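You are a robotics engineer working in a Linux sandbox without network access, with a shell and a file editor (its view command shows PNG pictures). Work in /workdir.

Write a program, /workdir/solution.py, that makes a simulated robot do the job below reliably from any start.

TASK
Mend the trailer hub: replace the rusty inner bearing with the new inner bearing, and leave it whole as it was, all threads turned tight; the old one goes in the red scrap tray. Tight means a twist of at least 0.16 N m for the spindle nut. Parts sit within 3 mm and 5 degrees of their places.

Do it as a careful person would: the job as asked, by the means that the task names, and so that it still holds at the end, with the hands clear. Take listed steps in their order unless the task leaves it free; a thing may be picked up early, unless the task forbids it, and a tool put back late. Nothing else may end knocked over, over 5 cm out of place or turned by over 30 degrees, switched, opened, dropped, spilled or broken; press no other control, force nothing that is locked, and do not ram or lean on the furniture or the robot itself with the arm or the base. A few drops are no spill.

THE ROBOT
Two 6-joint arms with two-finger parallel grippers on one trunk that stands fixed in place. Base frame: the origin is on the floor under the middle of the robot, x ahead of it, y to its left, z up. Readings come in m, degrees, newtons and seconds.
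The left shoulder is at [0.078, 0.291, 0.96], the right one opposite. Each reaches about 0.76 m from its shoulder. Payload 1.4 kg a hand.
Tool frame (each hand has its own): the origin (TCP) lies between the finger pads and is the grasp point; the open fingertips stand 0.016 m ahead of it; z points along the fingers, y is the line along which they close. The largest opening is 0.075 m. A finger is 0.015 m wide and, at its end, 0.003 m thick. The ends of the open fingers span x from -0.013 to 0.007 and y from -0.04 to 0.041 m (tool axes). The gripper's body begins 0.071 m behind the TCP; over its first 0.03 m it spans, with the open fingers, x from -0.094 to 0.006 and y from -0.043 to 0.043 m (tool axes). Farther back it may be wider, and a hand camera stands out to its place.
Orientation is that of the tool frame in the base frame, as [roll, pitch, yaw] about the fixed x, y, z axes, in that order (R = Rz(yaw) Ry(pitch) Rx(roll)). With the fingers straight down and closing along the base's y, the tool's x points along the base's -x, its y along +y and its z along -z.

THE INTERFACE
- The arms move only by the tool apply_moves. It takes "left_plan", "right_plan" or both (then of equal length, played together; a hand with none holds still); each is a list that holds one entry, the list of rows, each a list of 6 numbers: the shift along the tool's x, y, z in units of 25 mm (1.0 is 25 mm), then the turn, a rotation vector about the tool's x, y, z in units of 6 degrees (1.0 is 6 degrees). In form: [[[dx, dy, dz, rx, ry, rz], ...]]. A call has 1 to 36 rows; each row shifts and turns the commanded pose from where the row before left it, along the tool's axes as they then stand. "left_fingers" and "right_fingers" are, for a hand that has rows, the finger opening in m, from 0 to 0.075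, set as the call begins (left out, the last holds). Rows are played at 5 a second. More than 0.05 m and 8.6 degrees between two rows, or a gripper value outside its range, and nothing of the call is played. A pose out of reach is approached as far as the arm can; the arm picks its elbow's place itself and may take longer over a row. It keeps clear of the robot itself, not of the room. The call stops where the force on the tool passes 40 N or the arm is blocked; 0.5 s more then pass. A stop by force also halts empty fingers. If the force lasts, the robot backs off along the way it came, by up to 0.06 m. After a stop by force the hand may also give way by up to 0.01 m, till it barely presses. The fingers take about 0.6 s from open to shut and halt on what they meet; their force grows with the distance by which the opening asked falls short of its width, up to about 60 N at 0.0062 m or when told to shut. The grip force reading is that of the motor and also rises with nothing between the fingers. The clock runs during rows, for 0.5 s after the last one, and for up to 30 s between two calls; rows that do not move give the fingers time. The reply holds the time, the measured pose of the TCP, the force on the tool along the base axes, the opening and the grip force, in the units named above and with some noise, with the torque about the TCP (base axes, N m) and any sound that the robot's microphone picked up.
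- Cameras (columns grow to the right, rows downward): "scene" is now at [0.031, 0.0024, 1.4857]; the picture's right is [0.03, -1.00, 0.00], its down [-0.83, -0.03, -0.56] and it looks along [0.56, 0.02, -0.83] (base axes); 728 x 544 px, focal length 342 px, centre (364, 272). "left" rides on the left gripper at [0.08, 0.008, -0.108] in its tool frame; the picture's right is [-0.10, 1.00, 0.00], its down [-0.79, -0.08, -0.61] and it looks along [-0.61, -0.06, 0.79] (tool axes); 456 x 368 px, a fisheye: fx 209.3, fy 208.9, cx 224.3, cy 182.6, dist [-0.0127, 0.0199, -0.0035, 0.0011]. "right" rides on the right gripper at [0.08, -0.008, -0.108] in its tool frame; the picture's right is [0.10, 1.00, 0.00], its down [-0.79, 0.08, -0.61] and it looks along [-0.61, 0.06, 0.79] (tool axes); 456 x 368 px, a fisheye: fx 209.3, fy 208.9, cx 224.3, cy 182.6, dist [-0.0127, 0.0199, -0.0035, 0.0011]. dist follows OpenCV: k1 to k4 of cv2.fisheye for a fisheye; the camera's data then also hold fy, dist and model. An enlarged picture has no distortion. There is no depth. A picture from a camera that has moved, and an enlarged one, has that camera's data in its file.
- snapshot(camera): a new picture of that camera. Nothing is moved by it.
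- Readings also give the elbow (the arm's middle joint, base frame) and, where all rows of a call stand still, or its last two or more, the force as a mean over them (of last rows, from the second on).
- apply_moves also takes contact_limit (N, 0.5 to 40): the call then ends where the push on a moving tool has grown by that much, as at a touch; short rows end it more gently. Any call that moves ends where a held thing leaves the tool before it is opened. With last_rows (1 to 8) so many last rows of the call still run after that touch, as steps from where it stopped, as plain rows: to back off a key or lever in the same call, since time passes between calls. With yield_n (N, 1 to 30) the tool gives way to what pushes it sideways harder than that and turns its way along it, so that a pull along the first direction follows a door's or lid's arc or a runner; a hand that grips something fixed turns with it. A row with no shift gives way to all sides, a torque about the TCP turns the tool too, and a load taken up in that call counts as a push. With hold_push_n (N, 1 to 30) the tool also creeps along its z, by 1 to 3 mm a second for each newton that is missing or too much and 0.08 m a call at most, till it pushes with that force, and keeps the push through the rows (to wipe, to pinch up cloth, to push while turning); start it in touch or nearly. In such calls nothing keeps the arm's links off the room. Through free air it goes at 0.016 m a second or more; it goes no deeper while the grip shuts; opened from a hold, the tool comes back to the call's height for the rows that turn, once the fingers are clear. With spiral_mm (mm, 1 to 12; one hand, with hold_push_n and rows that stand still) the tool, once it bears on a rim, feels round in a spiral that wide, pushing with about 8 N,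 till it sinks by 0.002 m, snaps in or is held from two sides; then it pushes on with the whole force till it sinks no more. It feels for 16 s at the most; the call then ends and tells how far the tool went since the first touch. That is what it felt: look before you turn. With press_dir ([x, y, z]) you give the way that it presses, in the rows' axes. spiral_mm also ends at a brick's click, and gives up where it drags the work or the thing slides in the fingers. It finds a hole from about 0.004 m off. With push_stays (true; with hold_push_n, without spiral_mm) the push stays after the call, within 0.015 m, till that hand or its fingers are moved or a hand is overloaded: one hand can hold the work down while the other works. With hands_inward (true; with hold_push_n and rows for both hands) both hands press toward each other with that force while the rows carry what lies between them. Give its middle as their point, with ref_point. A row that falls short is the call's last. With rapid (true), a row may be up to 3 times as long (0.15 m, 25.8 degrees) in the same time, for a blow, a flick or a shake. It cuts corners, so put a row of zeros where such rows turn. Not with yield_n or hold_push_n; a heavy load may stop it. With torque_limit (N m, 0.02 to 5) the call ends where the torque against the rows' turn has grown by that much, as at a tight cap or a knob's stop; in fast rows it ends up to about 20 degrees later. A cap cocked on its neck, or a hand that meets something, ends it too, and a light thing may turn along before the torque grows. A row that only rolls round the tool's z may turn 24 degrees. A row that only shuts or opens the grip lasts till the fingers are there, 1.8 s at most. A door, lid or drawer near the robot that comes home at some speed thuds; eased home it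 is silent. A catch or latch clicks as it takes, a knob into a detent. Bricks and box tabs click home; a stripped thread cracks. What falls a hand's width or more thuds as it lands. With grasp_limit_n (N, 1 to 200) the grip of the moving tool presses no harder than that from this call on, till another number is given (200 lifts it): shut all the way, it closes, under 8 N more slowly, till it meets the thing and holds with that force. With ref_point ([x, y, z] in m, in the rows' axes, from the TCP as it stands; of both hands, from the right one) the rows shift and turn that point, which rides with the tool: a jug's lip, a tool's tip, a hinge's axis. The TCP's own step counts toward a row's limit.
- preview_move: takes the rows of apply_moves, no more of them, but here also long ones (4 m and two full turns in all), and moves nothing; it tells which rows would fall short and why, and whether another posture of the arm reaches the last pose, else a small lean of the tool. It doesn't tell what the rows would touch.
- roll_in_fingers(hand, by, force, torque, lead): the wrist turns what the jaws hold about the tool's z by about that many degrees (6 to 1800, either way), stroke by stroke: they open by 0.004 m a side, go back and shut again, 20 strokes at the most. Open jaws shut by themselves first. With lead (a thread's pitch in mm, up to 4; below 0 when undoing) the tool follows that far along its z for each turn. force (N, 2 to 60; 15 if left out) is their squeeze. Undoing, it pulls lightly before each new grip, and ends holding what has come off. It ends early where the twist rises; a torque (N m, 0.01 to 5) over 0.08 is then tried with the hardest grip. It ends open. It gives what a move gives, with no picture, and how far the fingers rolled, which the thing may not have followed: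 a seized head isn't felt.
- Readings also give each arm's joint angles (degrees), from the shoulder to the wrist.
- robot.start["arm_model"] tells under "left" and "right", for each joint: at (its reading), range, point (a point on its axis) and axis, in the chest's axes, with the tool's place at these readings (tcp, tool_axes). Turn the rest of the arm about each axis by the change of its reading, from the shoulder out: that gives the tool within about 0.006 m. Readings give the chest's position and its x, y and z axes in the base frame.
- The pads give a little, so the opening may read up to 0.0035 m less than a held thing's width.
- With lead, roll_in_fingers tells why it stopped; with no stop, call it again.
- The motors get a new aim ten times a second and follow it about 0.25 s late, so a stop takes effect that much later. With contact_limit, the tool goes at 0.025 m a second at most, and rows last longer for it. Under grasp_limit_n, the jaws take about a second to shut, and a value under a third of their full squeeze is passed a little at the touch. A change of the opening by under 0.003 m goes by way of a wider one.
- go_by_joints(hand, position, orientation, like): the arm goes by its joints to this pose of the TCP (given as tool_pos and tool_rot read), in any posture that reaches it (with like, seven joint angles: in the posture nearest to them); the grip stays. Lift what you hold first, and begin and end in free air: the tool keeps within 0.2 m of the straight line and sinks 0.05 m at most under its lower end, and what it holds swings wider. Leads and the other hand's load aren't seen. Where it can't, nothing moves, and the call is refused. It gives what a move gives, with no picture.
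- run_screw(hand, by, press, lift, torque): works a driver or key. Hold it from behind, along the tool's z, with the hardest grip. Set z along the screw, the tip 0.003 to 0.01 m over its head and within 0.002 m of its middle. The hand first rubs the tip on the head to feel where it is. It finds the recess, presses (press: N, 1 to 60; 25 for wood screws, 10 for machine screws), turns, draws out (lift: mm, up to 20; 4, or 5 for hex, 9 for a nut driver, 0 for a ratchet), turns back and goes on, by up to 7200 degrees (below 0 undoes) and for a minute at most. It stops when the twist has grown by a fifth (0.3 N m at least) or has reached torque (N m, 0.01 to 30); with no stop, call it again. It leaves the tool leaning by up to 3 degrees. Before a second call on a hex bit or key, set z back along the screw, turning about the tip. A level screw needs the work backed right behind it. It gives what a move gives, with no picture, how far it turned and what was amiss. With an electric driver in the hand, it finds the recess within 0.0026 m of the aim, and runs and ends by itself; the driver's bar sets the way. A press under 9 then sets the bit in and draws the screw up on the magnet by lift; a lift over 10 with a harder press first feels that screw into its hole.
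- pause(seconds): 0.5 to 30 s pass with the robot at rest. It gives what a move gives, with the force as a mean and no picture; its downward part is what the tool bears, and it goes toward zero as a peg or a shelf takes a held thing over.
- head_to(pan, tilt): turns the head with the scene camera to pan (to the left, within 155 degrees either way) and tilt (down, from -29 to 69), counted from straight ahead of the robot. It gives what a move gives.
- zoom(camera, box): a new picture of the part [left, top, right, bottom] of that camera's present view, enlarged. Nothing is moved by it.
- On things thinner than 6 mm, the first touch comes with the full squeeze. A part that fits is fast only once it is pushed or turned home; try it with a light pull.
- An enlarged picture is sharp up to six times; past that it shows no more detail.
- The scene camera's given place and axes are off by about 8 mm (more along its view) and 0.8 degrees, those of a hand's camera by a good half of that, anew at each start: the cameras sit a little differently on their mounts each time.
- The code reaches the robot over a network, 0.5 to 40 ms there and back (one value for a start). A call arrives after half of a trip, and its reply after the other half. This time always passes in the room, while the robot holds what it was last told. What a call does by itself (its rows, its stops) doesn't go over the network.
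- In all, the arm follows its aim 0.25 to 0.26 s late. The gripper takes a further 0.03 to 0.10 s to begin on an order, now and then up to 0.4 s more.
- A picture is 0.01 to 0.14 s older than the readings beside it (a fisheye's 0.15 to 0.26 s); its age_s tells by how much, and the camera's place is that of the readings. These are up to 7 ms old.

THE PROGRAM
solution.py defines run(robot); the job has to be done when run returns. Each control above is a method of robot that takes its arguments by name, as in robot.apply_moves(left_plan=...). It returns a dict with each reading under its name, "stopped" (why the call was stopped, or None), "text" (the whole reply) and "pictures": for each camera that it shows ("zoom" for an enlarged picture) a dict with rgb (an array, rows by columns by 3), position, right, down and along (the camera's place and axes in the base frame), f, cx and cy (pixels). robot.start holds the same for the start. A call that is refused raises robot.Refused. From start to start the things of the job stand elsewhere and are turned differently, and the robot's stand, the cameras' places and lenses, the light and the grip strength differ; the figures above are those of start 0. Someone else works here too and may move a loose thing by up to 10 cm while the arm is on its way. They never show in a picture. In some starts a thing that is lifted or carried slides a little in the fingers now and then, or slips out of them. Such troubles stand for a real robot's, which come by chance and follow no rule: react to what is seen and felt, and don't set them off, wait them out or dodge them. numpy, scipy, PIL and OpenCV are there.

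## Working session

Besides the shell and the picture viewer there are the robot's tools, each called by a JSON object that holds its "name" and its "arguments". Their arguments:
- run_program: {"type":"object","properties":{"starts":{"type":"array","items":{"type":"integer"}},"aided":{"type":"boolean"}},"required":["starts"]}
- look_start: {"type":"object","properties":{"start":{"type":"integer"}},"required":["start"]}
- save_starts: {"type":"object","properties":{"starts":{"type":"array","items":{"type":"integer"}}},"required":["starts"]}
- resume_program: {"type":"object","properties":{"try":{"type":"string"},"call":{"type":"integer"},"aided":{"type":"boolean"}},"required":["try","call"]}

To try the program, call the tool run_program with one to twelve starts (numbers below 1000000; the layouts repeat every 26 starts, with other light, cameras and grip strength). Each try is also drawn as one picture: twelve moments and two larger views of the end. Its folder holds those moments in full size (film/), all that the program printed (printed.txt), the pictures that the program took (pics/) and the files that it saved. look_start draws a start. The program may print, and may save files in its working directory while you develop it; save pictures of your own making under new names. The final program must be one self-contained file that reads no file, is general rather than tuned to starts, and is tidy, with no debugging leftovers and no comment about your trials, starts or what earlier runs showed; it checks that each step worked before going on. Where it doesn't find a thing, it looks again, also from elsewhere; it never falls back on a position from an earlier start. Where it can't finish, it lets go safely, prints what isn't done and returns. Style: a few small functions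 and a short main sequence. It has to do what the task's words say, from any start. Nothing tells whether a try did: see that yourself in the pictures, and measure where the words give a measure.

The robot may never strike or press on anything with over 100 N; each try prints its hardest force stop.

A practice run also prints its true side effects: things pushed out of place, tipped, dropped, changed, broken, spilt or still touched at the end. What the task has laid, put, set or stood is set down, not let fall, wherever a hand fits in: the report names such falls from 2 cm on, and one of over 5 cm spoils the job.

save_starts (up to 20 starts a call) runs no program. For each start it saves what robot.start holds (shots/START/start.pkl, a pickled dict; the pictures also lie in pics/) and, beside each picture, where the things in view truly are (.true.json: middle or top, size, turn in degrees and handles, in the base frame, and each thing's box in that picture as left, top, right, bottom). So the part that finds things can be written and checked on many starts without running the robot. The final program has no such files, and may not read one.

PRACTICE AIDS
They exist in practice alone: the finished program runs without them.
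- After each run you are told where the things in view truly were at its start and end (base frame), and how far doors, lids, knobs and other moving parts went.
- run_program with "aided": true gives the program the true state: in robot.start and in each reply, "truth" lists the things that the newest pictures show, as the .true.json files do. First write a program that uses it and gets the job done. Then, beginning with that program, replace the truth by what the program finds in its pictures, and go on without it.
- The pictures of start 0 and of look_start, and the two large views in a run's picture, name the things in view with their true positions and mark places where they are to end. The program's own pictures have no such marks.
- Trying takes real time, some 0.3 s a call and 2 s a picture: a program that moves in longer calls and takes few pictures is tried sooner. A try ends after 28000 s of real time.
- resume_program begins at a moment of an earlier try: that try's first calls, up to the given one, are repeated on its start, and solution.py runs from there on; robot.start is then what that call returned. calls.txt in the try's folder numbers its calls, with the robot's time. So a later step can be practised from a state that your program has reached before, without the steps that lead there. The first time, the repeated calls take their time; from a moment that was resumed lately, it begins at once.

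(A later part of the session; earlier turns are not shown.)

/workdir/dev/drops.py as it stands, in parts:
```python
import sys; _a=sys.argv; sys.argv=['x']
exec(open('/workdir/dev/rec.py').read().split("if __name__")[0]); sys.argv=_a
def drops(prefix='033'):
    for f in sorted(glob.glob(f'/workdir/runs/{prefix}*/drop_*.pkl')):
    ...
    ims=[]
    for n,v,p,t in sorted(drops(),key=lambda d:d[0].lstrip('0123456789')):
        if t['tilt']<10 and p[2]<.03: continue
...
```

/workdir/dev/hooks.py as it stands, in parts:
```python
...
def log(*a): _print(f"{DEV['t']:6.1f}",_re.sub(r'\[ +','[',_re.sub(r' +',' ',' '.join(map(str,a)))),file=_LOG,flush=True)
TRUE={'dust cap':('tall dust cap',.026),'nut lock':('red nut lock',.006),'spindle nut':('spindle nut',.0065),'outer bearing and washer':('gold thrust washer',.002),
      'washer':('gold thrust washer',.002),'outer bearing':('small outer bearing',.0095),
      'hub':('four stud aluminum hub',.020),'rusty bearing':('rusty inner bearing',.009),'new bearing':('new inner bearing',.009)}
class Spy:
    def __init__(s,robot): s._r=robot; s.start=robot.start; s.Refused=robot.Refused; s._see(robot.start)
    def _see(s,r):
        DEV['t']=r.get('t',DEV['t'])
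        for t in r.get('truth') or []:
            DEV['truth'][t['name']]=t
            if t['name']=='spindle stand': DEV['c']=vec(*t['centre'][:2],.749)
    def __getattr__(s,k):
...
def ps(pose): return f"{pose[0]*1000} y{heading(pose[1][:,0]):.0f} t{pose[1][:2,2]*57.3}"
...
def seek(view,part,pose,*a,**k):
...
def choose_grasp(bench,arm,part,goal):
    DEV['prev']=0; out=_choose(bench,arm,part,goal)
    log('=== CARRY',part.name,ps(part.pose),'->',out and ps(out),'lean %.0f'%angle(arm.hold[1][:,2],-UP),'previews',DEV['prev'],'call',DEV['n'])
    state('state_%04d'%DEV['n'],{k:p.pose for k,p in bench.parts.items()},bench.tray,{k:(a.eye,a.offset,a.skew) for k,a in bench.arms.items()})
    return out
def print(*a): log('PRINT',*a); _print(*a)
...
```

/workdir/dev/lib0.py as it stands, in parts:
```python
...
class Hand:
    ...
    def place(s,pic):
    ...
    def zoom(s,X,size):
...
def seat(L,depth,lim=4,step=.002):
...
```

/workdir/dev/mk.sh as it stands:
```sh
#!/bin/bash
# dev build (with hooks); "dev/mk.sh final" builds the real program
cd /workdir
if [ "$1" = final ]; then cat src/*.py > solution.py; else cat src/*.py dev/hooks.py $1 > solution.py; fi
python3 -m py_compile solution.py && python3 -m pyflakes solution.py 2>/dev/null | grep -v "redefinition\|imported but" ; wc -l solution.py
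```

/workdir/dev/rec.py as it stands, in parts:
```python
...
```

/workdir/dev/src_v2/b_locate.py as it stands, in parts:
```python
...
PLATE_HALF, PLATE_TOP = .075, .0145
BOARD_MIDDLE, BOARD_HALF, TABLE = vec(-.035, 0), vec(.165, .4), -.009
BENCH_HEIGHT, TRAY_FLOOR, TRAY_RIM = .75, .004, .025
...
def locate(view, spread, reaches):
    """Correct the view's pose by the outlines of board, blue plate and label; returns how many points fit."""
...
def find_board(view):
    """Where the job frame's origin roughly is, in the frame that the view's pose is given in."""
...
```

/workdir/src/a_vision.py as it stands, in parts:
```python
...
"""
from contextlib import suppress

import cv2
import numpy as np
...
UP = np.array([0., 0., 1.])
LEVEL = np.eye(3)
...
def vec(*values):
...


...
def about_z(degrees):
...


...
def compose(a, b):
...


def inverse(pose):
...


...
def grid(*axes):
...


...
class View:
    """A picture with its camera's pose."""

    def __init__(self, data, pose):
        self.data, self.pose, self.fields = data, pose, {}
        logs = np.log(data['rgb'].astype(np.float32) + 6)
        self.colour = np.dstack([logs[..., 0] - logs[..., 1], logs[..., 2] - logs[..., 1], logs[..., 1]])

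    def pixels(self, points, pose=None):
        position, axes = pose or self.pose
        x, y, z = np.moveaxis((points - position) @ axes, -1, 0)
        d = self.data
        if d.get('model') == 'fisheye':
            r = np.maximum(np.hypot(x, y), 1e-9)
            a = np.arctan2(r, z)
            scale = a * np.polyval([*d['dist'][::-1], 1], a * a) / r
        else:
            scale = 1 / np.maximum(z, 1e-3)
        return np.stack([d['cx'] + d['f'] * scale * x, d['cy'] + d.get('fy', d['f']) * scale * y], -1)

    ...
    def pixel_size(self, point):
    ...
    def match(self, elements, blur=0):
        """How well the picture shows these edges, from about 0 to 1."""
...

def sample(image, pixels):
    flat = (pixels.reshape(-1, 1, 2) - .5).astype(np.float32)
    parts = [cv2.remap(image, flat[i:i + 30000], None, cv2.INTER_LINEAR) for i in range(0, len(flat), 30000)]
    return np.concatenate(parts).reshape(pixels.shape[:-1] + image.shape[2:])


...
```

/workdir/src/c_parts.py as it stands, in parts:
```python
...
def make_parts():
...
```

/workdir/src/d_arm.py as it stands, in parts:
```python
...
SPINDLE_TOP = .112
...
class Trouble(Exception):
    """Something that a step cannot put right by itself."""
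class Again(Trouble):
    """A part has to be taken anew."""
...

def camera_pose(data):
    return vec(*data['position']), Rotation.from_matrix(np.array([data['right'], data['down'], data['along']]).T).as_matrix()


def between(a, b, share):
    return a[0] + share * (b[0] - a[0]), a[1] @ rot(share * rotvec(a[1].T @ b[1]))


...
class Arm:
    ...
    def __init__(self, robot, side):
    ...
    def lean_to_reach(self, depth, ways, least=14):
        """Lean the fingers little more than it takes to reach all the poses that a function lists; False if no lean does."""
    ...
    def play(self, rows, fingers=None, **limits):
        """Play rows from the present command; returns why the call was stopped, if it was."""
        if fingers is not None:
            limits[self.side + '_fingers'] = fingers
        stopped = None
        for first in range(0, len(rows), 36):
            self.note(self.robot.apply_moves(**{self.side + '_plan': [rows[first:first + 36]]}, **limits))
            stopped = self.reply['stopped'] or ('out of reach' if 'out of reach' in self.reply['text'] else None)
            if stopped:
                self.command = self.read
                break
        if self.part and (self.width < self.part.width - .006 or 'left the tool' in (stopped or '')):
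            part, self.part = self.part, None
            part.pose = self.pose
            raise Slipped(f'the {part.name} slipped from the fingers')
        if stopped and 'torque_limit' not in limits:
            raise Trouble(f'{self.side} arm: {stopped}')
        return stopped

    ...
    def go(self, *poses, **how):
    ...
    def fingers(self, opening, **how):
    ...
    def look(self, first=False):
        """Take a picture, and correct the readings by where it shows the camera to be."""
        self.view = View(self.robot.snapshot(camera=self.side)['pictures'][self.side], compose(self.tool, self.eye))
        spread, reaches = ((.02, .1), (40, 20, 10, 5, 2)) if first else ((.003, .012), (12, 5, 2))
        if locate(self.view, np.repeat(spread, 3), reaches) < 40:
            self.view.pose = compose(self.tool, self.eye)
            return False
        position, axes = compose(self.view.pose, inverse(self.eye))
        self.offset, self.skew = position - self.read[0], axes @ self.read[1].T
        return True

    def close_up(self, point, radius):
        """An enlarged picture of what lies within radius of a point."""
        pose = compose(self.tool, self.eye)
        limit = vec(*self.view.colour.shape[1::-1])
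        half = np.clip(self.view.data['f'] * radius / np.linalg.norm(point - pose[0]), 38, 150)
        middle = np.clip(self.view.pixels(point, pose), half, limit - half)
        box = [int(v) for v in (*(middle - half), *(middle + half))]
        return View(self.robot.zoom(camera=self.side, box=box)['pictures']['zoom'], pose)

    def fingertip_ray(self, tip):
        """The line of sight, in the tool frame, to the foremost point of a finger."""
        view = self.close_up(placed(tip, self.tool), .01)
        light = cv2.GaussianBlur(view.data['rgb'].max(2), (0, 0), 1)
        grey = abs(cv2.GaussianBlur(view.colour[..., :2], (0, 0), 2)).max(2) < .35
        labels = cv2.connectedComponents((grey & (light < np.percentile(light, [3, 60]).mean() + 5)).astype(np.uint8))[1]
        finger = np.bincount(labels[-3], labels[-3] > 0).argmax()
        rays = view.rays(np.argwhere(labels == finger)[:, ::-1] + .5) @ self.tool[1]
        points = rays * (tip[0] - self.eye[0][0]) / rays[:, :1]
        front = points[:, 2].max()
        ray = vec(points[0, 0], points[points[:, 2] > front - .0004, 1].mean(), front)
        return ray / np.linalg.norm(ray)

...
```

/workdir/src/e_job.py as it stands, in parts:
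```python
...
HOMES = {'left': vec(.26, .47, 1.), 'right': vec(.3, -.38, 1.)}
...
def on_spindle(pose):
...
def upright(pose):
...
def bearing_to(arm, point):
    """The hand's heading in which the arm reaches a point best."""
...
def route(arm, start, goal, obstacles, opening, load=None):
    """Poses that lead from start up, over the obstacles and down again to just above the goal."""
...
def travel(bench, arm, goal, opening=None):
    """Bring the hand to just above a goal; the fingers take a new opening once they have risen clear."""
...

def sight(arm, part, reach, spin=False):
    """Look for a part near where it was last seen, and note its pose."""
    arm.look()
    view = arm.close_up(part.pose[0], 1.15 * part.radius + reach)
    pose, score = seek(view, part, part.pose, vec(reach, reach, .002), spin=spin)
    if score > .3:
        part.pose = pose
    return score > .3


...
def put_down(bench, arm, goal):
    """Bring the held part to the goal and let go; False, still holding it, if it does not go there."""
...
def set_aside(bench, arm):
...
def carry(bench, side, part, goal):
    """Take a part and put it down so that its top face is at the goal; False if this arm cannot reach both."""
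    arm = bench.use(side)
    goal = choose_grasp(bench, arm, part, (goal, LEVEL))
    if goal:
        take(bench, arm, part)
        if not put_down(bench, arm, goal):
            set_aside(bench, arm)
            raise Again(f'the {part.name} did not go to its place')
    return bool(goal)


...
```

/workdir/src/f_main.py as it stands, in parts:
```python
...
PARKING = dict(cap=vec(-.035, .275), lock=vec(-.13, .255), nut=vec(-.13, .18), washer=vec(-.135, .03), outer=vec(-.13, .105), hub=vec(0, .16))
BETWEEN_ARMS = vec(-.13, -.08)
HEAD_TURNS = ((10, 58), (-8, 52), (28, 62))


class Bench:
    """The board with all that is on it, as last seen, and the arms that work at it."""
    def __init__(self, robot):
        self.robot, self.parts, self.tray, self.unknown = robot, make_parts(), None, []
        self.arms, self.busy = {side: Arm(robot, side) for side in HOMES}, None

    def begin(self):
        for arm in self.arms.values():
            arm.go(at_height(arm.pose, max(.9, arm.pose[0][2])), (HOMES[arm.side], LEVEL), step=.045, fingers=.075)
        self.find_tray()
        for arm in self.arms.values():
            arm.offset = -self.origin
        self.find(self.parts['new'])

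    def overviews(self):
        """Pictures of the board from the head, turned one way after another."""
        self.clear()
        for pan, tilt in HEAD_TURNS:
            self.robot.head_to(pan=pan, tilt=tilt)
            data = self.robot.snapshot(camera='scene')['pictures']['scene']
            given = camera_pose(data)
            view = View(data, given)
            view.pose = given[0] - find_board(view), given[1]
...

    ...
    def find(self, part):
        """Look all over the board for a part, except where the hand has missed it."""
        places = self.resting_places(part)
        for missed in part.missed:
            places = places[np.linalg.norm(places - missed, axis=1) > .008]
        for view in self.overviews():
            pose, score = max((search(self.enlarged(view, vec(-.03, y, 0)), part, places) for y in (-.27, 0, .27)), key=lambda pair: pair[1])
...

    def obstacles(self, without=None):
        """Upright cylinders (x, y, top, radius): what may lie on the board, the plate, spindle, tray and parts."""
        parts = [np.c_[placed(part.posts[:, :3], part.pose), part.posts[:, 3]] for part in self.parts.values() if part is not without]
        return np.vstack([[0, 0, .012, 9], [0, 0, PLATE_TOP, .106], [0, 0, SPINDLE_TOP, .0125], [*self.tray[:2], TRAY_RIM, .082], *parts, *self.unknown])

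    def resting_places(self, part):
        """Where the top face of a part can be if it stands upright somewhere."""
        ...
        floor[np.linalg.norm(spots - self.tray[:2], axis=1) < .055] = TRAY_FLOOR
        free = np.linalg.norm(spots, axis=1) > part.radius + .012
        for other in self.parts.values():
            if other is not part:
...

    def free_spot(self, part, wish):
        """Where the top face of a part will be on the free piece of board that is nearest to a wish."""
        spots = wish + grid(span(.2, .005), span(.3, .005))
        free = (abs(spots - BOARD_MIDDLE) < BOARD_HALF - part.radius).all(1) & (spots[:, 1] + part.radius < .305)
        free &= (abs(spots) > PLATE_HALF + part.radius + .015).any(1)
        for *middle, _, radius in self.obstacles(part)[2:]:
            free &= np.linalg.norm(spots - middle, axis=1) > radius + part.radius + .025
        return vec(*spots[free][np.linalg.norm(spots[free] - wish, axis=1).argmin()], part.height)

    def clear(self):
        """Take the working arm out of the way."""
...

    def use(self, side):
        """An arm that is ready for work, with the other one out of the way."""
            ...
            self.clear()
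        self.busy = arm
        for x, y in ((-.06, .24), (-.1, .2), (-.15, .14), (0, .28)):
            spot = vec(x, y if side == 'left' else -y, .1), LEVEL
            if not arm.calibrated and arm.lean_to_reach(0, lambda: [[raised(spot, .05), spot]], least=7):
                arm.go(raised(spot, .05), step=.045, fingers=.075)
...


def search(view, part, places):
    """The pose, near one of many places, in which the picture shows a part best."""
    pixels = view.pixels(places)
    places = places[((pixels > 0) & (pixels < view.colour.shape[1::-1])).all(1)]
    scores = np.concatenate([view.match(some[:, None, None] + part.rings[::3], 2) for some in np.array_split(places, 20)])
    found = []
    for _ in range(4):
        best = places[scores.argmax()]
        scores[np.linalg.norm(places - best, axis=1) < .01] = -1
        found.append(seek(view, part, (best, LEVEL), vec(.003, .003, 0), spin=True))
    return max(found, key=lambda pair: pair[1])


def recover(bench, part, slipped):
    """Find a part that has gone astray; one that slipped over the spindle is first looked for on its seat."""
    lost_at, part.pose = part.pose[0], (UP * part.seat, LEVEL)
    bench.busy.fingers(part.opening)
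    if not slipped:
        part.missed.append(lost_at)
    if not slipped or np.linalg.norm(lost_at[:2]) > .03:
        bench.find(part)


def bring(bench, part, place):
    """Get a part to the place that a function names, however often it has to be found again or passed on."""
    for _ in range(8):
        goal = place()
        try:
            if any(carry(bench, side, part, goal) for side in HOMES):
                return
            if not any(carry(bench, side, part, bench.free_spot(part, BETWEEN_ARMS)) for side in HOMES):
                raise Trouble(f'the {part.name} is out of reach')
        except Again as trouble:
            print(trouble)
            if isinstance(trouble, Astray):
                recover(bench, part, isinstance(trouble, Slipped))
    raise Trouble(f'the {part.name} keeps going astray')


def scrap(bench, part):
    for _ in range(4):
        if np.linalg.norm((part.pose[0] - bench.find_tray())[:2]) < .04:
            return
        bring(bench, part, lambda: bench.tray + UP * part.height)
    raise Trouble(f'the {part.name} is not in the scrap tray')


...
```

View /tmp/m.png

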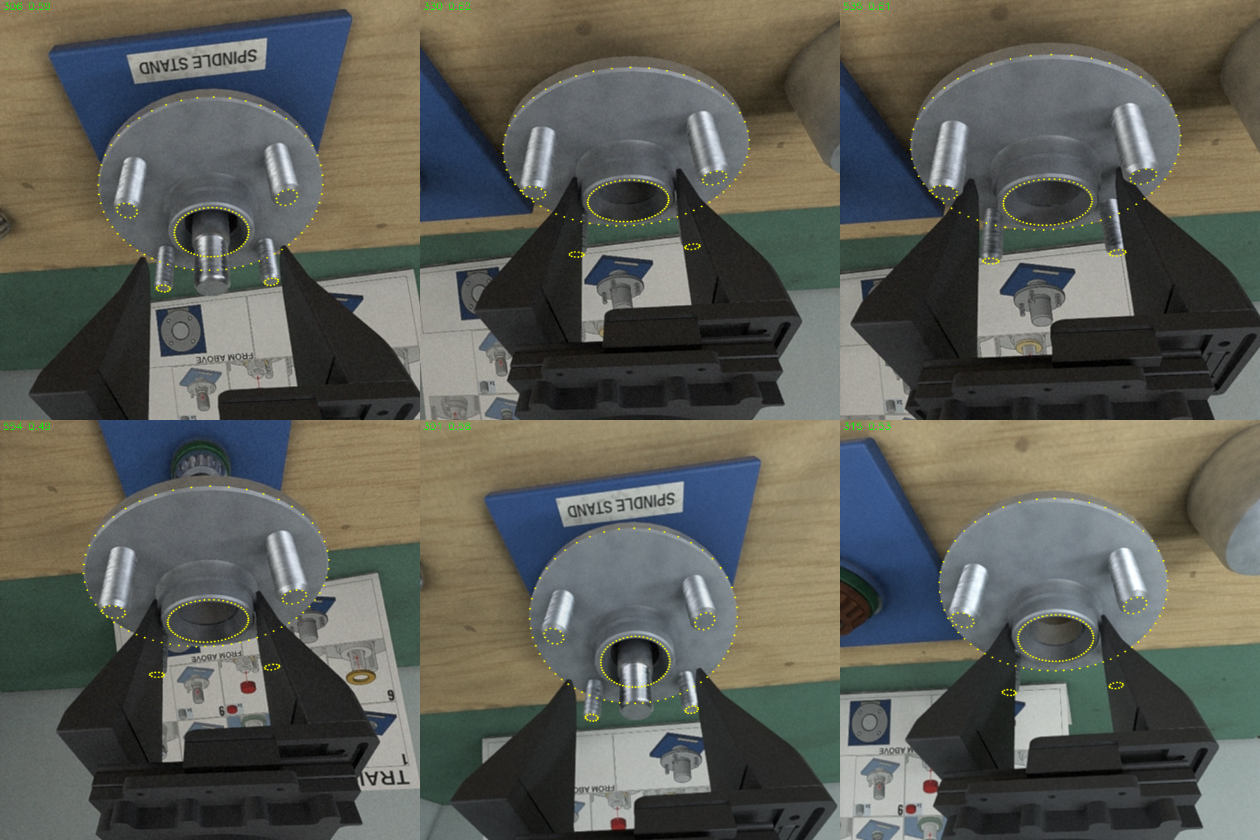

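```bash
cd /workdir; python3 - <<'E'
def sub(p,a,b):
    s=open(p).read(); assert s.count(a)==1,(p,a,s.count(a)); open(p,'w').write(s.replace(a,b))
def cut(p,a,b,new):
    s=open(p).read(); i=s.index(a); j=s.index(b,i); open(p,'w').write(s[:i]+new+s[j:])
# one zoom for all cameras
sub('src/a_vision.py','''    def __init__(self, data, pose):
        self.data, self.pose, self.fields = data, pose, {}
''','''    def __init__(self, data, pose, zoom=None):
        self.data, self.pose, self.zoom, self.fields = data, pose, zoom, {}
''')
sub('src/a_vision.py','''    def pixels(self, points, pose=None):
''','''    def close_up(self, point, radius):
        """A new, enlarged picture of what lies within radius of a point."""
        half = np.clip(radius / self.pixel_size(point), 38, 150)
        middle = np.clip(self.pixels(point), half, vec(*self.colour.shape[1::-1]) - half)
        return View(self.zoom(box=[int(v) for v in (*(middle - half), *(middle + half))])['pictures']['zoom'], self.pose)

    def pixels(self, points, pose=None):
''')
sub('src/a_vision.py','''def sample(image, pixels):''','''def snapshot(robot, camera):
    data = robot.snapshot(camera=camera)['pictures'][camera]
    return View(data, camera_pose(data), partial(robot.zoom, camera=camera))


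def camera_pose(data):
    return vec(*data['position']), Rotation.from_matrix(np.array([data['right'], data['down'], data['along']]).T).as_matrix()


def sample(image, pixels):''')
sub('src/a_vision.py','from contextlib import suppress\n','from contextlib import suppress\nfrom functools import partial\n')
cut('src/d_arm.py','def camera_pose','def between','')
cut('src/d_arm.py','    def close_up','    def fingertip_ray','')
sub('src/d_arm.py','''        self.view = View(self.robot.snapshot(camera=self.side)['pictures'][self.side], compose(self.tool, self.eye))
''','''        self.view = snapshot(self.robot, self.side)
        self.view.pose = compose(self.tool, self.eye)
''')
sub('src/d_arm.py','self.close_up(','self.view.close_up(')
sub('src/d_arm.py',"raise Trouble(f'{self.side} arm: {stopped}')","raise Again(f'{self.side} arm: {stopped}')")
s=open('src/e_job.py').read().replace('arm.close_up(','arm.view.close_up('); open('src/e_job.py','w').write(s)
cut('src/e_job.py','''        if not put_down(bench, arm, goal):
            set_aside''','''    return bool(goal)''','''        if not put_down(bench, arm, goal):
            raise Again(f'the {part.name} did not go to its place')
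''')
cut('src/f_main.py','    def overviews','    def obstacles','''    def views(self):
        """Pictures of the board: from the head, turned one way after another, then from the hands, held over it."""
        self.clear()
        for pan, tilt in HEAD_TURNS:
            self.robot.head_to(pan=pan, tilt=tilt)
            view = snapshot(self.robot, 'scene')
            given = view.pose
            view.pose = given[0] - find_board(view), given[1]
            if locate(view, np.repeat([.015, .02], 3), (8, 4, 2)) >= 100:
                self.origin = compose(given, inverse(view.pose))[0]
                yield view
        if self.origin is None:
            raise Trouble('the board is not to be seen')
        for side, x, y, turn in LOOKOUTS:
            arm, spot = self.use(side), vec(x, y, .14)
            pose = spot, about_z(bearing_to(arm, spot) + turn)
            if arm.lean_to_reach(0, lambda: [[pose]]):
                travel(self, arm, pose, .075)
                arm.look()
                yield arm.view

    def find_tray(self):
        for view in self.views():
            tray = find_tray(view)
            if tray is not None:
                self.tray = tray
                return tray
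        raise Trouble('the scrap tray is not to be found')

    def find(self, part):
        """Look all over the board for a part; where the hand has missed it counts only if it shows nowhere else."""
        places, fresh = self.resting_places(part), np.inf
        for missed in part.missed:
            fresh = np.minimum(fresh, np.linalg.norm(places - missed, axis=1))
        for allowed in (places[fresh + np.zeros(len(places)) > .008], places):
            for view in self.views():
                found = [search(view.close_up(vec(-.03, y, 0), .2), part, allowed) for y in (-.27, 0, .27)]
                pose, score = max(sum(found, []), key=lambda pair: pair[1], default=(None, 0))
                if score > .45:
                    part.pose = upright(pose)
                    return
        raise Trouble(f'the {part.name} is not to be found')

''')
cut('src/f_main.py','    def free_spot','    def clear','''    def free_spot(self, part, wish):
        """Where the top face of a part will be on the free piece of board that is nearest to a wish."""
        spots = grid(np.arange(-.2, .13, .005), np.arange(-.4, .305, .005))
        room = [(BOARD_HALF - abs(spots - BOARD_MIDDLE)).min(1), .305 - spots[:, 1], abs(spots).max(1) - PLATE_HALF - .015]
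        room += [np.linalg.norm(spots - middle, axis=1) - radius - .025 for *middle, _, radius in self.obstacles(part)[2:]]
        lack = np.maximum(0, part.radius - np.min(room, 0))
        return vec(*spots[(np.linalg.norm(spots - wish, axis=1) + 20 * lack).argmin()], part.height)

''')
cut('src/f_main.py','def search(','def scrap','''def search(view, part, places):
    """The few poses, each near one of many places, in which the picture shows a part best, with their matches."""
    pixels = view.pixels(places)
    places = places[((pixels > 0) & (pixels < view.colour.shape[1::-1])).all(1)]
    if len(places) < 20:
        return []
    scores = np.concatenate([view.match(some[:, None, None] + part.rings[::3], 2) for some in np.array_split(places, 20)])
    found = []
    for _ in range(4):
        best = places[scores.argmax()]
        scores[np.linalg.norm(places - best, axis=1) < .01] = -1
        found.append(seek(view, part, (best, LEVEL), vec(.003, .003, 0), spin=True))
    return found


def recover(bench, part, trouble):
    """Set a part down if it is still held, find it if it is lost; one lost over the spindle is first sought on its seat."""
    arm, lost_at = bench.busy, part.pose[0]
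    if arm and arm.part:
        set_aside(bench, arm)
    elif isinstance(trouble, Astray):
        part.pose = UP * part.seat, LEVEL
        if not isinstance(trouble, Slipped):
            part.missed.append(lost_at)
        if part.missed or np.linalg.norm(lost_at[:2]) > .03:
            bench.unknown.append([*lost_at[:2], part.height + .02, .12])
            bench.find(part)
            bench.unknown.pop()


def bring(bench, part, place):
    """Get a part to the place that a function names, however often it has to be found, taken anew or passed on."""
    trouble = None
    for _ in range(10):
        try:
            recover(bench, part, trouble)
            trouble = None
            if any(carry(bench, side, part, place()) for side in HOMES):
                return
            if not any(carry(bench, side, part, bench.free_spot(part, BETWEEN_ARMS)) for side in HOMES):
                raise Trouble(f'the {part.name} is out of reach')
        except Again as again:
            trouble = again
            print(trouble)
    raise Trouble(f'the {part.name} keeps going astray')


''')
sub('src/f_main.py','''HEAD_TURNS = ((10, 58), (-8, 52), (28, 62))
''','''HEAD_TURNS = ((10, 58), (-8, 52), (28, 62))
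LOOKOUTS = (('left', .02, .12, -40), ('left', -.1, -.02, 0), ('left', .02, .3, -30), ('left', -.14, .2, -20), ('right', -.03, -.2, 20))
''')
sub('src/f_main.py','''        self.robot, self.parts, self.tray, self.unknown = robot, make_parts(), None, []
''','''        self.robot, self.parts, self.unknown = robot, make_parts(), []
        self.origin, self.tray = None, None
''')
sub('src/f_main.py','''        self.find_tray()
        for arm in self.arms.values():
            arm.offset = -self.origin
''','''        self.find_tray()
''')
sub('src/f_main.py','''            spot = vec(x, y if side == 'left' else -y, .1), LEVEL
''','''            spot = vec(x, y if side == 'left' else -y, .1), LEVEL
''')
sub('src/f_main.py','''        self.busy = arm
        for x, y in ((-.06''','''        self.busy = arm
        if not arm.calibrated:
            arm.offset = -self.origin
        for x, y in ((-.06''')
sub('src/f_main.py','''        return np.vstack([[0, 0, .012, 9], [0, 0, PLATE_TOP, .106], [0, 0, SPINDLE_TOP, .0125], [*self.tray[:2], TRAY_RIM, .082], *parts, *self.unknown])''',
'''        tray = [] if self.tray is None else [[*self.tray[:2], TRAY_RIM, .082]]
        return np.vstack([[0, 0, .012, 9], [0, 0, PLATE_TOP, .106], [0, 0, SPINDLE_TOP, .0125], *tray, *parts, *self.unknown])''')
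# hooks
sub('dev/hooks.py','''            DEV['truth'][t['name']]=t
''','''            o=DEV['truth'].get(t['name']); ref=DEV.setdefault('ref',{}); cur=DEV.get('cur')
            if t['name']==cur or t['name'] not in ref: ref[t['name']]=vec(*t['centre'])
            elif np.linalg.norm(ref[t['name']]-t['centre'])>.008 and t['name']!='scrap top' and not('nut' in t['name'] and abs(ref[t['name']]-t['centre'])[:2].max()<.003):
                log('NOTE moved',t['name'],(t['centre']-ref[t['name']])*1000,'during',cur); ref[t['name']]=vec(*t['centre'])
            DEV['truth'][t['name']]=t
''')
sub('dev/hooks.py',"    DEV['prev']=0; out=","    DEV['prev']=0; DEV['cur']=TRUE[part.name][0]; out=")
E
sed -n '/^class Bench/,/^    def obstacles/p' src/f_main.py | head -30; dev/mk.sh
```

```text
class Bench:
    """The board with all that is on it, as last seen, and the arms that work at it."""

    def __init__(self, robot):
        self.robot, self.parts, self.unknown = robot, make_parts(), []
        self.origin, self.tray = None, None
        self.arms, self.busy = {side: Arm(robot, side) for side in HOMES}, None

    def begin(self):
        for arm in self.arms.values():
            arm.go(at_height(arm.pose, max(.9, arm.pose[0][2])), (HOMES[arm.side], LEVEL), step=.045, fingers=.075)
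        self.find_tray()
        self.find(self.parts['new'])

    def views(self):
        """Pictures of the board: from the head, turned one way after another, then from the hands, held over it."""
        self.clear()
        for pan, tilt in HEAD_TURNS:
            self.robot.head_to(pan=pan, tilt=tilt)
            view = snapshot(self.robot, 'scene')
            given = view.pose
            view.pose = given[0] - find_board(view), given[1]
            if locate(view, np.repeat([.015, .02], 3), (8, 4, 2)) >= 100:
                self.origin = compose(given, inverse(view.pose))[0]
                yield view
        if self.origin is None:
            raise Trouble('the board is not to be seen')
        for side, x, y, turn in LOOKOUTS:
            arm, spot = self.use(side), vec(x, y, .14)
            pose = spot, about_z(bearing_to(arm, spot) + turn)
1177 solution.py
```

```bash
cd /workdir; python3 - <<'E'
def sub(p,a,b):
    s=open(p).read(); assert s.count(a)==1,(p,a,s.count(a)); open(p,'w').write(s.replace(a,b))
def cut(p,a,b,new):
    s=open(p).read(); i=s.index(a); j=s.index(b,i); open(p,'w').write(s[:i]+new+s[j:])
cut('src/f_main.py','        places, fresh = ','            for view in self.views():\n                found','''        places = self.resting_places(part)
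        fresh = (np.linalg.norm(places[:, None] - np.reshape(part.missed, (-1, 3)), axis=2) > .008).all(1)
        for allowed in (places[fresh], places):
''')
cut('src/f_main.py','def scrap','    raise Trouble(f\'the {part.name} is not in the scrap','''def scrap(bench, part):
    for _ in range(3):
        bring(bench, part, lambda: bench.find_tray() + UP * part.height)
        if np.linalg.norm((part.pose[0] - bench.find_tray())[:2]) < .04:
            return
''')
sub('src/f_main.py','''            trouble = None
            if any(carry(bench, side, part, place()) for side in HOMES):''','''            trouble, goal = None, place()
            if any(carry(bench, side, part, goal) for side in HOMES):''')
E
cat > /tmp/a.py <<'E'
exec(open('/workdir/dev/drops.py').read().split("\nif __name__")[0])
np.set_printoptions(precision=0,suppress=True,linewidth=200)
import time
for n,v,p,t in sorted(drops(),key=lambda d:d[0].lstrip('0123456789')):
    key=n.lstrip('0123456789'); b=Bench.__new__(Bench); b.parts=make_parts(); b.tray=vec(-.1,-.29,0); part=b.parts[key]
    order=[*PARKING,'old']
    b.parts={k:q for k,q in b.parts.items() if k in order[order.index(key):]}
    t0=time.time(); f=sorted(search(v,part,b.resting_places(part)),key=lambda a:-a[1])
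    if f: print(n,t['tilt'],' '.join(f"{s:.2f}@{np.linalg.norm((q[0]-p)[:2])*1000:.0f},{(q[0][2]-part.height/2-p[2])*1000:.0f}" for q,s in f[:3]),end=' | ')
E
python3 /tmp/a.py
```

```text
10cap 90 0.50@12,0 0.40@24,-3 0.38@177,-3 | 11cap 180 0.97@2,-1 0.44@46,1 0.39@129,-2 | 12cap 0 0.81@2,-1 0.57@134,-70 0.36@154,-67 | 2cap 90 0.04@382,-0 0.04@387,-2 0.02@356,-3 | 4cap 180 0.97@2,0 0.41@42,-3 0.34@217,-2 | 7cap 180 0.97@2,-0 0.43@46,-2 0.35@136,-1 | 8cap 90 0.43@303,6 0.39@25,-1 0.38@30,6 | 7hub 1 0.70@8,-17 0.50@7,-17 0.26@4,-21 | 8hub 0 0.79@3,-4 0.44@7,-3 0.23@167,-7 | 9hub 0 0.75@3,-4 0.75@4,-3 0.27@213,-17 | 10lock 168 0.89@44,-57 0.44@63,-58 0.44@34,-58 | 11lock 180 0.37@125,13 0.36@36,-2 0.34@45,1 | 2lock 0 0.93@1,-2 0.35@225,13 0.35@153,16 | 4lock 0 0.94@2,-1 0.46@73,2 0.36@115,14 | 7lock 0 0.93@2,-0 0.92@4,3 0.64@228,-1 | 8lock 90 0.82@212,-66 0.40@48,-50 0.36@144,-53 | 9lock 0 0.94@1,-2 0.94@3,1 0.41@235,13 | 10nut 0 0.85@1,1 0.68@63,2 0.60@66,3 | 11nut 0 0.67@1,-2 0.66@32,-39 0.25@83,-59 | 2nut 180 0.73@1,-1 0.69@27,-39 0.59@220,-56 | 4nut 180 0.71@2,-0 0.67@27,-39 0.60@229,-56 | 7nut 0 0.84@7,-12 0.83@3,1 0.62@225,-13 | 8nut 0 0.81@2,-1 0.33@155,14 0.33@131,58 | 9nut 0 0.81@5,-11 0.81@3,2 0.62@253,-13 | 7old 0 0.88@2,-1 0.80@123,-14 0.56@102,-12 | 8old 0 0.83@1,-0 0.75@85,-14 0.55@125,-17 | 9old 180 0.74@112,-0 0.54@260,-2 0.53@1,-2 | 10outer 25 0.59@36,-30 0.59@178,-85 0.49@117,-82 | 11outer 0 0.85@2,-2 0.53@123,55 0.42@11,-2 | 2outer 173 0.64@6,-2 0.56@112,-59 0.52@215,-60 | 4outer 180 0.68@8,2 0.65@93,54 0.53@82,-1 | 7outer 72 0.61@10,-12 0.59@78,-12 0.57@167,-10 | 8outer 72 0.61@51,-13 0.46@35,-9 0.45@41,-10 | 9outer 0 0.87@2,-3 0.82@139,56 0.60@137,59 | 10washer 0 0.96@4,-0 0.65@214,-59 0.61@155,-60 | 11washer 180 0.96@2,-1 0.60@103,-41 0.59@71,-3 | 2washer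 55 0.66@109,-73 0.60@99,-58 0.53@144,-75 | 4washer 180 0.97@3,-2 0.57@87,-44 0.54@218,-55 | 7washer 0 0.95@5,1 0.67@88,-2 0.56@226,1 | 8washer 0 0.95@2,-1 0.64@88,-2 0.53@208,-2 | 9washer 60 0.64@78,-75 0.63@76,-61 0.60@165,-76 | 
```

```bash
cd /workdir; python3 - <<'E'
def sub(p,a,b):
    s=open(p).read(); assert s.count(a)==1,(p,a,s.count(a)); open(p,'w').write(s.replace(a,b))
sub('src/e_job.py','''def sight(arm, part, reach, spin=False):
    """Look for a part near where it was last seen, and note its pose."""''','''def sight(arm, part, reach, spin=False):
    """Look for a part within reach of where it was last seen, and note its pose."""''')
sub('src/e_job.py','vec(reach, reach, .002), spin=spin)','vec(reach, reach, .002 if on_spindle(part.pose) else reach), spin=spin)')
sub('src/f_main.py','''        free = np.linalg.norm(spots, axis=1) > part.radius + .012
''','''        free = np.linalg.norm(spots, axis=1) > part.radius + .012
''')
E
cat > dev/inject_tail.py <<'E'

import random
RND=random.Random(); INJ=dict(n=0)
def drop(arm,tag):
    part=arm.part; w=arm.width; INJ['n']+=1; log('NOTE inject',tag,part.name,ps(arm.pose))
    arm.part=None; arm.fingers(min(.075,w+.012)); arm.part=part
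    try: arm.fingers(w-.008)
    except Slipped: raise
    log('NOTE still held')
_travel=travel
def travel(bench,arm,goal,opening=None):
    if arm.part and INJ['n']<INJ_MAX and RND.random()<P_TRAVEL:
        poses = route(arm, arm.pose, goal, bench.obstacles(arm.part), arm.width, arm.part)
        pts=[between(a,b,s) for a,b in zip(poses,poses[1:]) for s in (0,.25,.5,.75)]
        ok=[i for i,p in enumerate(pts) if ZONE(np.linalg.norm(p[0][:2]),arm.part)]
        if ok:
            i=RND.choice(ok); arm.go(*poses[:i//4+1],pts[i],step=.045); drop(arm,'travel')
    _travel(bench,arm,goal,opening)
_feel2=feel
def feel(arm):
    if INJ['n']<INJ_MAX and on_spindle(arm.pose) and RND.random()<P_SPINDLE: drop(arm,'spindle')
    return _feel2(arm)
INJ_MAX=5; P_TRAVEL=.2; P_SPINDLE=.07; ZONE=lambda r,part: r>.105+part.radius*.5
E
dev/mk.sh dev/inject_tail.py
```

```text
1199 solution.py
```

{"name": "run_program", "arguments": {"starts": [79,81,83,13,14,15,17,18], "aided": true}}

```text
start 79: the program crashed; ended at 0 s after 0 calls; force stops 0; side effects: none; picture: runs/034_start79/film.png
truly, at the start (base frame, m): new inner bearing middle [0.558, -0.084, 0.758], turned 45.0 degrees; four stud aluminum hub middle [0.49, 0.115, 0.805], turned -90.0 degrees; tall dust cap middle [0.49, 0.115, 0.843], turned -90.0 degrees; scrap top [0.407, -0.088, 0.753], turned 77.0 degrees; red scrap tray middle [0.407, -0.088, 0.761], turned 77.0 degrees; hub job board middle [0.455, 0.115, 0.748], turned -90.0 degrees; spindle stand middle [0.49, 0.115, 0.805], turned -90.0 degrees
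truly, at the end (base frame, m): new inner bearing middle [0.558, -0.084, 0.758], turned 45.0 degrees; four stud aluminum hub middle [0.49, 0.115, 0.805], turned -90.0 degrees; tall dust cap middle [0.49, 0.115, 0.843], turned -90.0 degrees; scrap top [0.407, -0.088, 0.753], turned 77.0 degrees; red scrap tray middle [0.407, -0.088, 0.761], turned 77.0 degrees; hub job board middle [0.455, 0.115, 0.748], turned -90.0 degrees; spindle stand middle [0.49, 0.115, 0.805], turned -90.0 degrees
Traceback (most recent call last):
  File "solution.py", line 1175, in run
    try: _run(Spy(robot))
              ~~~^^^^^^^
  File "solution.py", line 1100, in __init__
    def __init__(s,robot): s._r=robot; s.start=robot.start; s.Refused=robot.Refused; s._see(robot.start)
                                                                                     ~~~~~~^^^^^^^^^^^^^
  File "solution.py", line 1105, in _see
    if t['name']==cur or t['name'] not in ref: ref[t['name']]=vec(*t['centre'])
                                                                   ~^^^^^^^^^^
KeyError: 'centre'

start 81: the program crashed; ended at 0 s after 0 calls; force stops 0; side effects: none; picture: runs/034_start81/film.png
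truly, at the start (base frame, m): new inner bearing middle [0.456, 0.008, 0.758], turned -29.0 degrees; four stud aluminum hub middle [0.54, 0.165, 0.805], turned -90.0 degrees; tall dust cap middle [0.54, 0.165, 0.843], turned -90.0 degrees; scrap top [0.435, -0.125, 0.753], turned -90.0 degrees; red scrap tray middle [0.435, -0.125, 0.761], turned -90.0 degrees; hub job board middle [0.505, 0.165, 0.748], turned -90.0 degrees
truly, at the end (base frame, m): new inner bearing middle [0.456, 0.008, 0.758], turned -29.0 degrees; four stud aluminum hub middle [0.54, 0.165, 0.805], turned -90.0 degrees; tall dust cap middle [0.54, 0.165, 0.843], turned -90.0 degrees; scrap top [0.435, -0.125, 0.753], turned -90.0 degrees; red scrap tray middle [0.435, -0.125, 0.761], turned -90.0 degrees; hub job board middle [0.505, 0.165, 0.748], turned -90.0 degrees
Traceback (most recent call last):
  File "solution.py", line 1175, in run
    try: _run(Spy(robot))
              ~~~^^^^^^^
  File "solution.py", line 1100, in __init__
    def __init__(s,robot): s._r=robot; s.start=robot.start; s.Refused=robot.Refused; s._see(robot.start)
                                                                                     ~~~~~~^^^^^^^^^^^^^
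  File "solution.py", line 1105, in _see
    if t['name']==cur or t['name'] not in ref: ref[t['name']]=vec(*t['centre'])
                                                                   ~^^^^^^^^^^
KeyError: 'centre'

start 83: the program crashed; ended at 0 s after 0 calls; force stops 0; side effects: none; picture: runs/034_start83/film.png
truly, at the start (base frame, m): new inner bearing middle [0.429, 0.031, 0.758], turned 49.0 degrees; four stud aluminum hub middle [0.54, 0.165, 0.805], turned -90.0 degrees; tall dust cap middle [0.54, 0.165, 0.843], turned -90.0 degrees; scrap top [0.566, -0.048, 0.753], turned 178.0 degrees; hub job board middle [0.505, 0.165, 0.748], turned -90.0 degrees; spindle stand middle [0.54, 0.165, 0.805], turned -90.0 degrees; red scrap tray middle [0.566, -0.048, 0.761], turned 178.0 degrees
truly, at the end (base frame, m): new inner bearing middle [0.429, 0.031, 0.758], turned 49.0 degrees; four stud aluminum hub middle [0.54, 0.165, 0.805], turned -90.0 degrees; tall dust cap middle [0.54, 0.165, 0.843], turned -90.0 degrees; scrap top [0.566, -0.048, 0.753], turned 178.0 degrees; hub job board middle [0.505, 0.165, 0.748], turned -90.0 degrees; spindle stand middle [0.54, 0.165, 0.805], turned -90.0 degrees; red scrap tray middle [0.566, -0.048, 0.761], turned 178.0 degrees
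Traceback (most recent call last):
  File "solution.py", line 1175, in run
    try: _run(Spy(robot))
              ~~~^^^^^^^
  File "solution.py", line 1100, in __init__
    def __init__(s,robot): s._r=robot; s.start=robot.start; s.Refused=robot.Refused; s._see(robot.start)
                                                                                     ~~~~~~^^^^^^^^^^^^^
  File "solution.py", line 1105, in _see
    if t['name']==cur or t['name'] not in ref: ref[t['name']]=vec(*t['centre'])
                                                                   ~^^^^^^^^^^
KeyError: 'centre'

start 13: the program crashed; ended at 0 s after 0 calls; force stops 0; side effects: none; picture: runs/034_start13/film.png
truly, at the start (base frame, m): new inner bearing middle [0.58, 0.045, 0.758], turned 7.0 degrees; four stud aluminum hub middle [0.49, 0.165, 0.805], turned -90.0 degrees; tall dust cap middle [0.49, 0.165, 0.843], turned -90.0 degrees; scrap top [0.385, -0.125, 0.753], turned -90.0 degrees; red scrap tray middle [0.385, -0.125, 0.761], turned -90.0 degrees
truly, at the end (base frame, m): new inner bearing middle [0.58, 0.045, 0.758], turned 7.0 degrees; four stud aluminum hub middle [0.49, 0.165, 0.805], turned -90.0 degrees; tall dust cap middle [0.49, 0.165, 0.843], turned -90.0 degrees; scrap top [0.385, -0.125, 0.753], turned -90.0 degrees; red scrap tray middle [0.385, -0.125, 0.761], turned -90.0 degrees
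Traceback (most recent call last):
  File "solution.py", line 1175, in run
    try: _run(Spy(robot))
              ~~~^^^^^^^
  File "solution.py", line 1100, in __init__
    def __init__(s,robot): s._r=robot; s.start=robot.start; s.Refused=robot.Refused; s._see(robot.start)
                                                                                     ~~~~~~^^^^^^^^^^^^^
  File "solution.py", line 1105, in _see
    if t['name']==cur or t['name'] not in ref: ref[t['name']]=vec(*t['centre'])
                                                                   ~^^^^^^^^^^
KeyError: 'centre'

start 14: the program crashed; ended at 0 s after 0 calls; force stops 0; side effects: none; picture: runs/034_start14/film.png
truly, at the start (base frame, m): new inner bearing middle [0.542, 0.035, 0.758], turned -29.0 degrees; four stud aluminum hub middle [0.54, 0.165, 0.805], turned -90.0 degrees; tall dust cap middle [0.54, 0.165, 0.843], turned -90.0 degrees; scrap top [0.435, -0.125, 0.753], turned -90.0 degrees; red scrap tray middle [0.435, -0.125, 0.761], turned -90.0 degrees
truly, at the end (base frame, m): new inner bearing middle [0.542, 0.035, 0.758], turned -29.0 degrees; four stud aluminum hub middle [0.54, 0.165, 0.805], turned -90.0 degrees; tall dust cap middle [0.54, 0.165, 0.843], turned -90.0 degrees; scrap top [0.435, -0.125, 0.753], turned -90.0 degrees; red scrap tray middle [0.435, -0.125, 0.761], turned -90.0 degrees
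Traceback (most recent call last):
  File "solution.py", line 1175, in run
    try: _run(Spy(robot))
              ~~~^^^^^^^
  File "solution.py", line 1100, in __init__
    def __init__(s,robot): s._r=robot; s.start=robot.start; s.Refused=robot.Refused; s._see(robot.start)
                                                                                     ~~~~~~^^^^^^^^^^^^^
  File "solution.py", line 1105, in _see
    if t['name']==cur or t['name'] not in ref: ref[t['name']]=vec(*t['centre'])
                                                                   ~^^^^^^^^^^
KeyError: 'centre'

start 15: the program crashed; ended at 0 s after 0 calls; force stops 0; side effects: none; picture: runs/034_start15/film.png
truly, at the start (base frame, m): new inner bearing middle [0.521, 0.01, 0.758], turned -153.0 degrees; four stud aluminum hub middle [0.44, 0.165, 0.805], turned -90.0 degrees; tall dust cap middle [0.44, 0.165, 0.843], turned -90.0 degrees; scrap top [0.335, -0.125, 0.753], turned -90.0 degrees; red scrap tray middle [0.335, -0.125, 0.761], turned -90.0 degrees; spindle stand middle [0.44, 0.165, 0.805], turned -90.0 degrees; hub job board middle [0.405, 0.165, 0.748], turned -90.0 degrees
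truly, at the end (base frame, m): new inner bearing middle [0.521, 0.01, 0.758], turned -153.0 degrees; four stud aluminum hub middle [0.44, 0.165, 0.805], turned -90.0 degrees; tall dust cap middle [0.44, 0.165, 0.843], turned -90.0 degrees; scrap top [0.335, -0.125, 0.753], turned -90.0 degrees; red scrap tray middle [0.335, -0.125, 0.761], turned -90.0 degrees; spindle stand middle [0.44, 0.165, 0.805], turned -90.0 degrees; hub job board middle [0.405, 0.165, 0.748], turned -90.0 degrees
Traceback (most recent call last):
  File "solution.py", line 1175, in run
    try: _run(Spy(robot))
              ~~~^^^^^^^
  File "solution.py", line 1100, in __init__
    def __init__(s,robot): s._r=robot; s.start=robot.start; s.Refused=robot.Refused; s._see(robot.start)
                                                                                     ~~~~~~^^^^^^^^^^^^^
  File "solution.py", line 1105, in _see
    if t['name']==cur or t['name'] not in ref: ref[t['name']]=vec(*t['centre'])
                                                                   ~^^^^^^^^^^
KeyError: 'centre'

start 17: the program crashed; ended at 0 s after 0 calls; force stops 0; side effects: none; picture: runs/034_start17/film.png
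truly, at the start (base frame, m): new inner bearing middle [0.518, -0.083, 0.758], turned 131.0 degrees; four stud aluminum hub middle [0.49, 0.115, 0.805], turned -90.0 degrees; tall dust cap middle [0.49, 0.115, 0.843], turned -90.0 degrees; scrap top [0.387, -0.105, 0.753], turned 73.0 degrees; red scrap tray middle [0.387, -0.105, 0.761], turned 73.0 degrees; hub job board middle [0.455, 0.115, 0.748], turned -90.0 degrees; spindle stand middle [0.49, 0.115, 0.805], turned -90.0 degrees
truly, at the end (base frame, m): new inner bearing middle [0.518, -0.083, 0.758], turned 131.0 degrees; four stud aluminum hub middle [0.49, 0.115, 0.805], turned -90.0 degrees; tall dust cap middle [0.49, 0.115, 0.843], turned -90.0 degrees; scrap top [0.387, -0.105, 0.753], turned 73.0 degrees; red scrap tray middle [0.387, -0.105, 0.761], turned 73.0 degrees; hub job board middle [0.455, 0.115, 0.748], turned -90.0 degrees; spindle stand middle [0.49, 0.115, 0.805], turned -90.0 degrees
Traceback (most recent call last):
  File "solution.py", line 1175, in run
    try: _run(Spy(robot))
              ~~~^^^^^^^
  File "solution.py", line 1100, in __init__
    def __init__(s,robot): s._r=robot; s.start=robot.start; s.Refused=robot.Refused; s._see(robot.start)
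                                                                                     ~~~~~~^^^^^^^^^^^^^
  File "solution.py", line 1105, in _see
    if t['name']==cur or t['name'] not in ref: ref[t['name']]=vec(*t['centre'])
                                                                   ~^^^^^^^^^^
KeyError: 'centre'

start 18: the program crashed; ended at 0 s after 0 calls; force stops 0; side effects: none; picture: runs/034_start18/film.png
truly, at the start (base frame, m): new inner bearing middle [0.442, -0.085, 0.758], turned 17.0 degrees; four stud aluminum hub middle [0.44, 0.065, 0.805], turned -90.0 degrees; tall dust cap middle [0.44, 0.065, 0.843], turned -90.0 degrees; scrap top [0.402, -0.212, 0.753], turned -88.0 degrees; red scrap tray middle [0.402, -0.212, 0.761], turned -88.0 degrees; spindle stand middle [0.44, 0.065, 0.805], turned -90.0 degrees; hub job board middle [0.405, 0.065, 0.748], turned -90.0 degrees
truly, at the end (base frame, m): new inner bearing middle [0.442, -0.085, 0.758], turned 17.0 degrees; four stud aluminum hub middle [0.44, 0.065, 0.805], turned -90.0 degrees; tall dust cap middle [0.44, 0.065, 0.843], turned -90.0 degrees; scrap top [0.402, -0.212, 0.753], turned -88.0 degrees; red scrap tray middle [0.402, -0.212, 0.761], turned -88.0 degrees; spindle stand middle [0.44, 0.065, 0.805], turned -90.0 degrees; hub job board middle [0.405, 0.065, 0.748], turned -90.0 degrees
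Traceback (most recent call last):
  File "solution.py", line 1175, in run
    try: _run(Spy(robot))
              ~~~^^^^^^^
  File "solution.py", line 1100, in __init__
    def __init__(s,robot): s._r=robot; s.start=robot.start; s.Refused=robot.Refused; s._see(robot.start)
                                                                                     ~~~~~~^^^^^^^^^^^^^
  File "solution.py", line 1105, in _see
    if t['name']==cur or t['name'] not in ref: ref[t['name']]=vec(*t['centre'])
                                                                   ~^^^^^^^^^^
KeyError: 'centre'
```

```bash
cd /workdir; sed -i "s/        for t in r.get('truth') or \[\]:/        for t in [t for t in r.get('truth') or [] if 'centre' in t]:/" dev/hooks.py; grep -n "for t in" dev/hooks.py; dev/mk.sh dev/inject_tail.py
```

```text
17:        for t in [t for t in r.get('truth') or [] if 'centre' in t]:
1199 solution.py
```

{"name": "run_program", "arguments": {"starts": [81], "aided": true}}

```text
start 81: the program ran to its end; ended at 781 s after 922 calls; force stops 0; side effects: none; picture: runs/035_start81/film.png
truly, at the start (base frame, m): new inner bearing middle [0.456, 0.008, 0.758], turned -29.0 degrees; four stud aluminum hub middle [0.54, 0.165, 0.805], turned -90.0 degrees; tall dust cap middle [0.54, 0.165, 0.843], turned -90.0 degrees; scrap top [0.435, -0.125, 0.753], turned -90.0 degrees; red scrap tray middle [0.435, -0.125, 0.761], turned -90.0 degrees; hub job board middle [0.505, 0.165, 0.748], turned -90.0 degrees
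truly, at the end (base frame, m): four stud aluminum hub middle [0.539, 0.165, 0.805], turned -89.0 degrees; tall dust cap middle [0.539, 0.165, 0.843], turned -97.0 degrees; rusty inner bearing middle [0.436, -0.121, 0.762], turned -124.0 degrees; scrap top [0.435, -0.126, 0.753], turned -90.0 degrees; red scrap tray middle [0.435, -0.126, 0.761], turned -90.0 degrees
the dust cap slipped from the fingers
left arm: stopped in row 1 (left hand): the held thing left the tool; the commanded pose is now the measured one
the dust cap is not where it was
the nut lock slipped from the fingers
the nut lock is not where it was
the washer slipped from the fingers
the washer slipped from the fingers
the outer bearing slipped from the fingers
the hub slipped from the fingers
```

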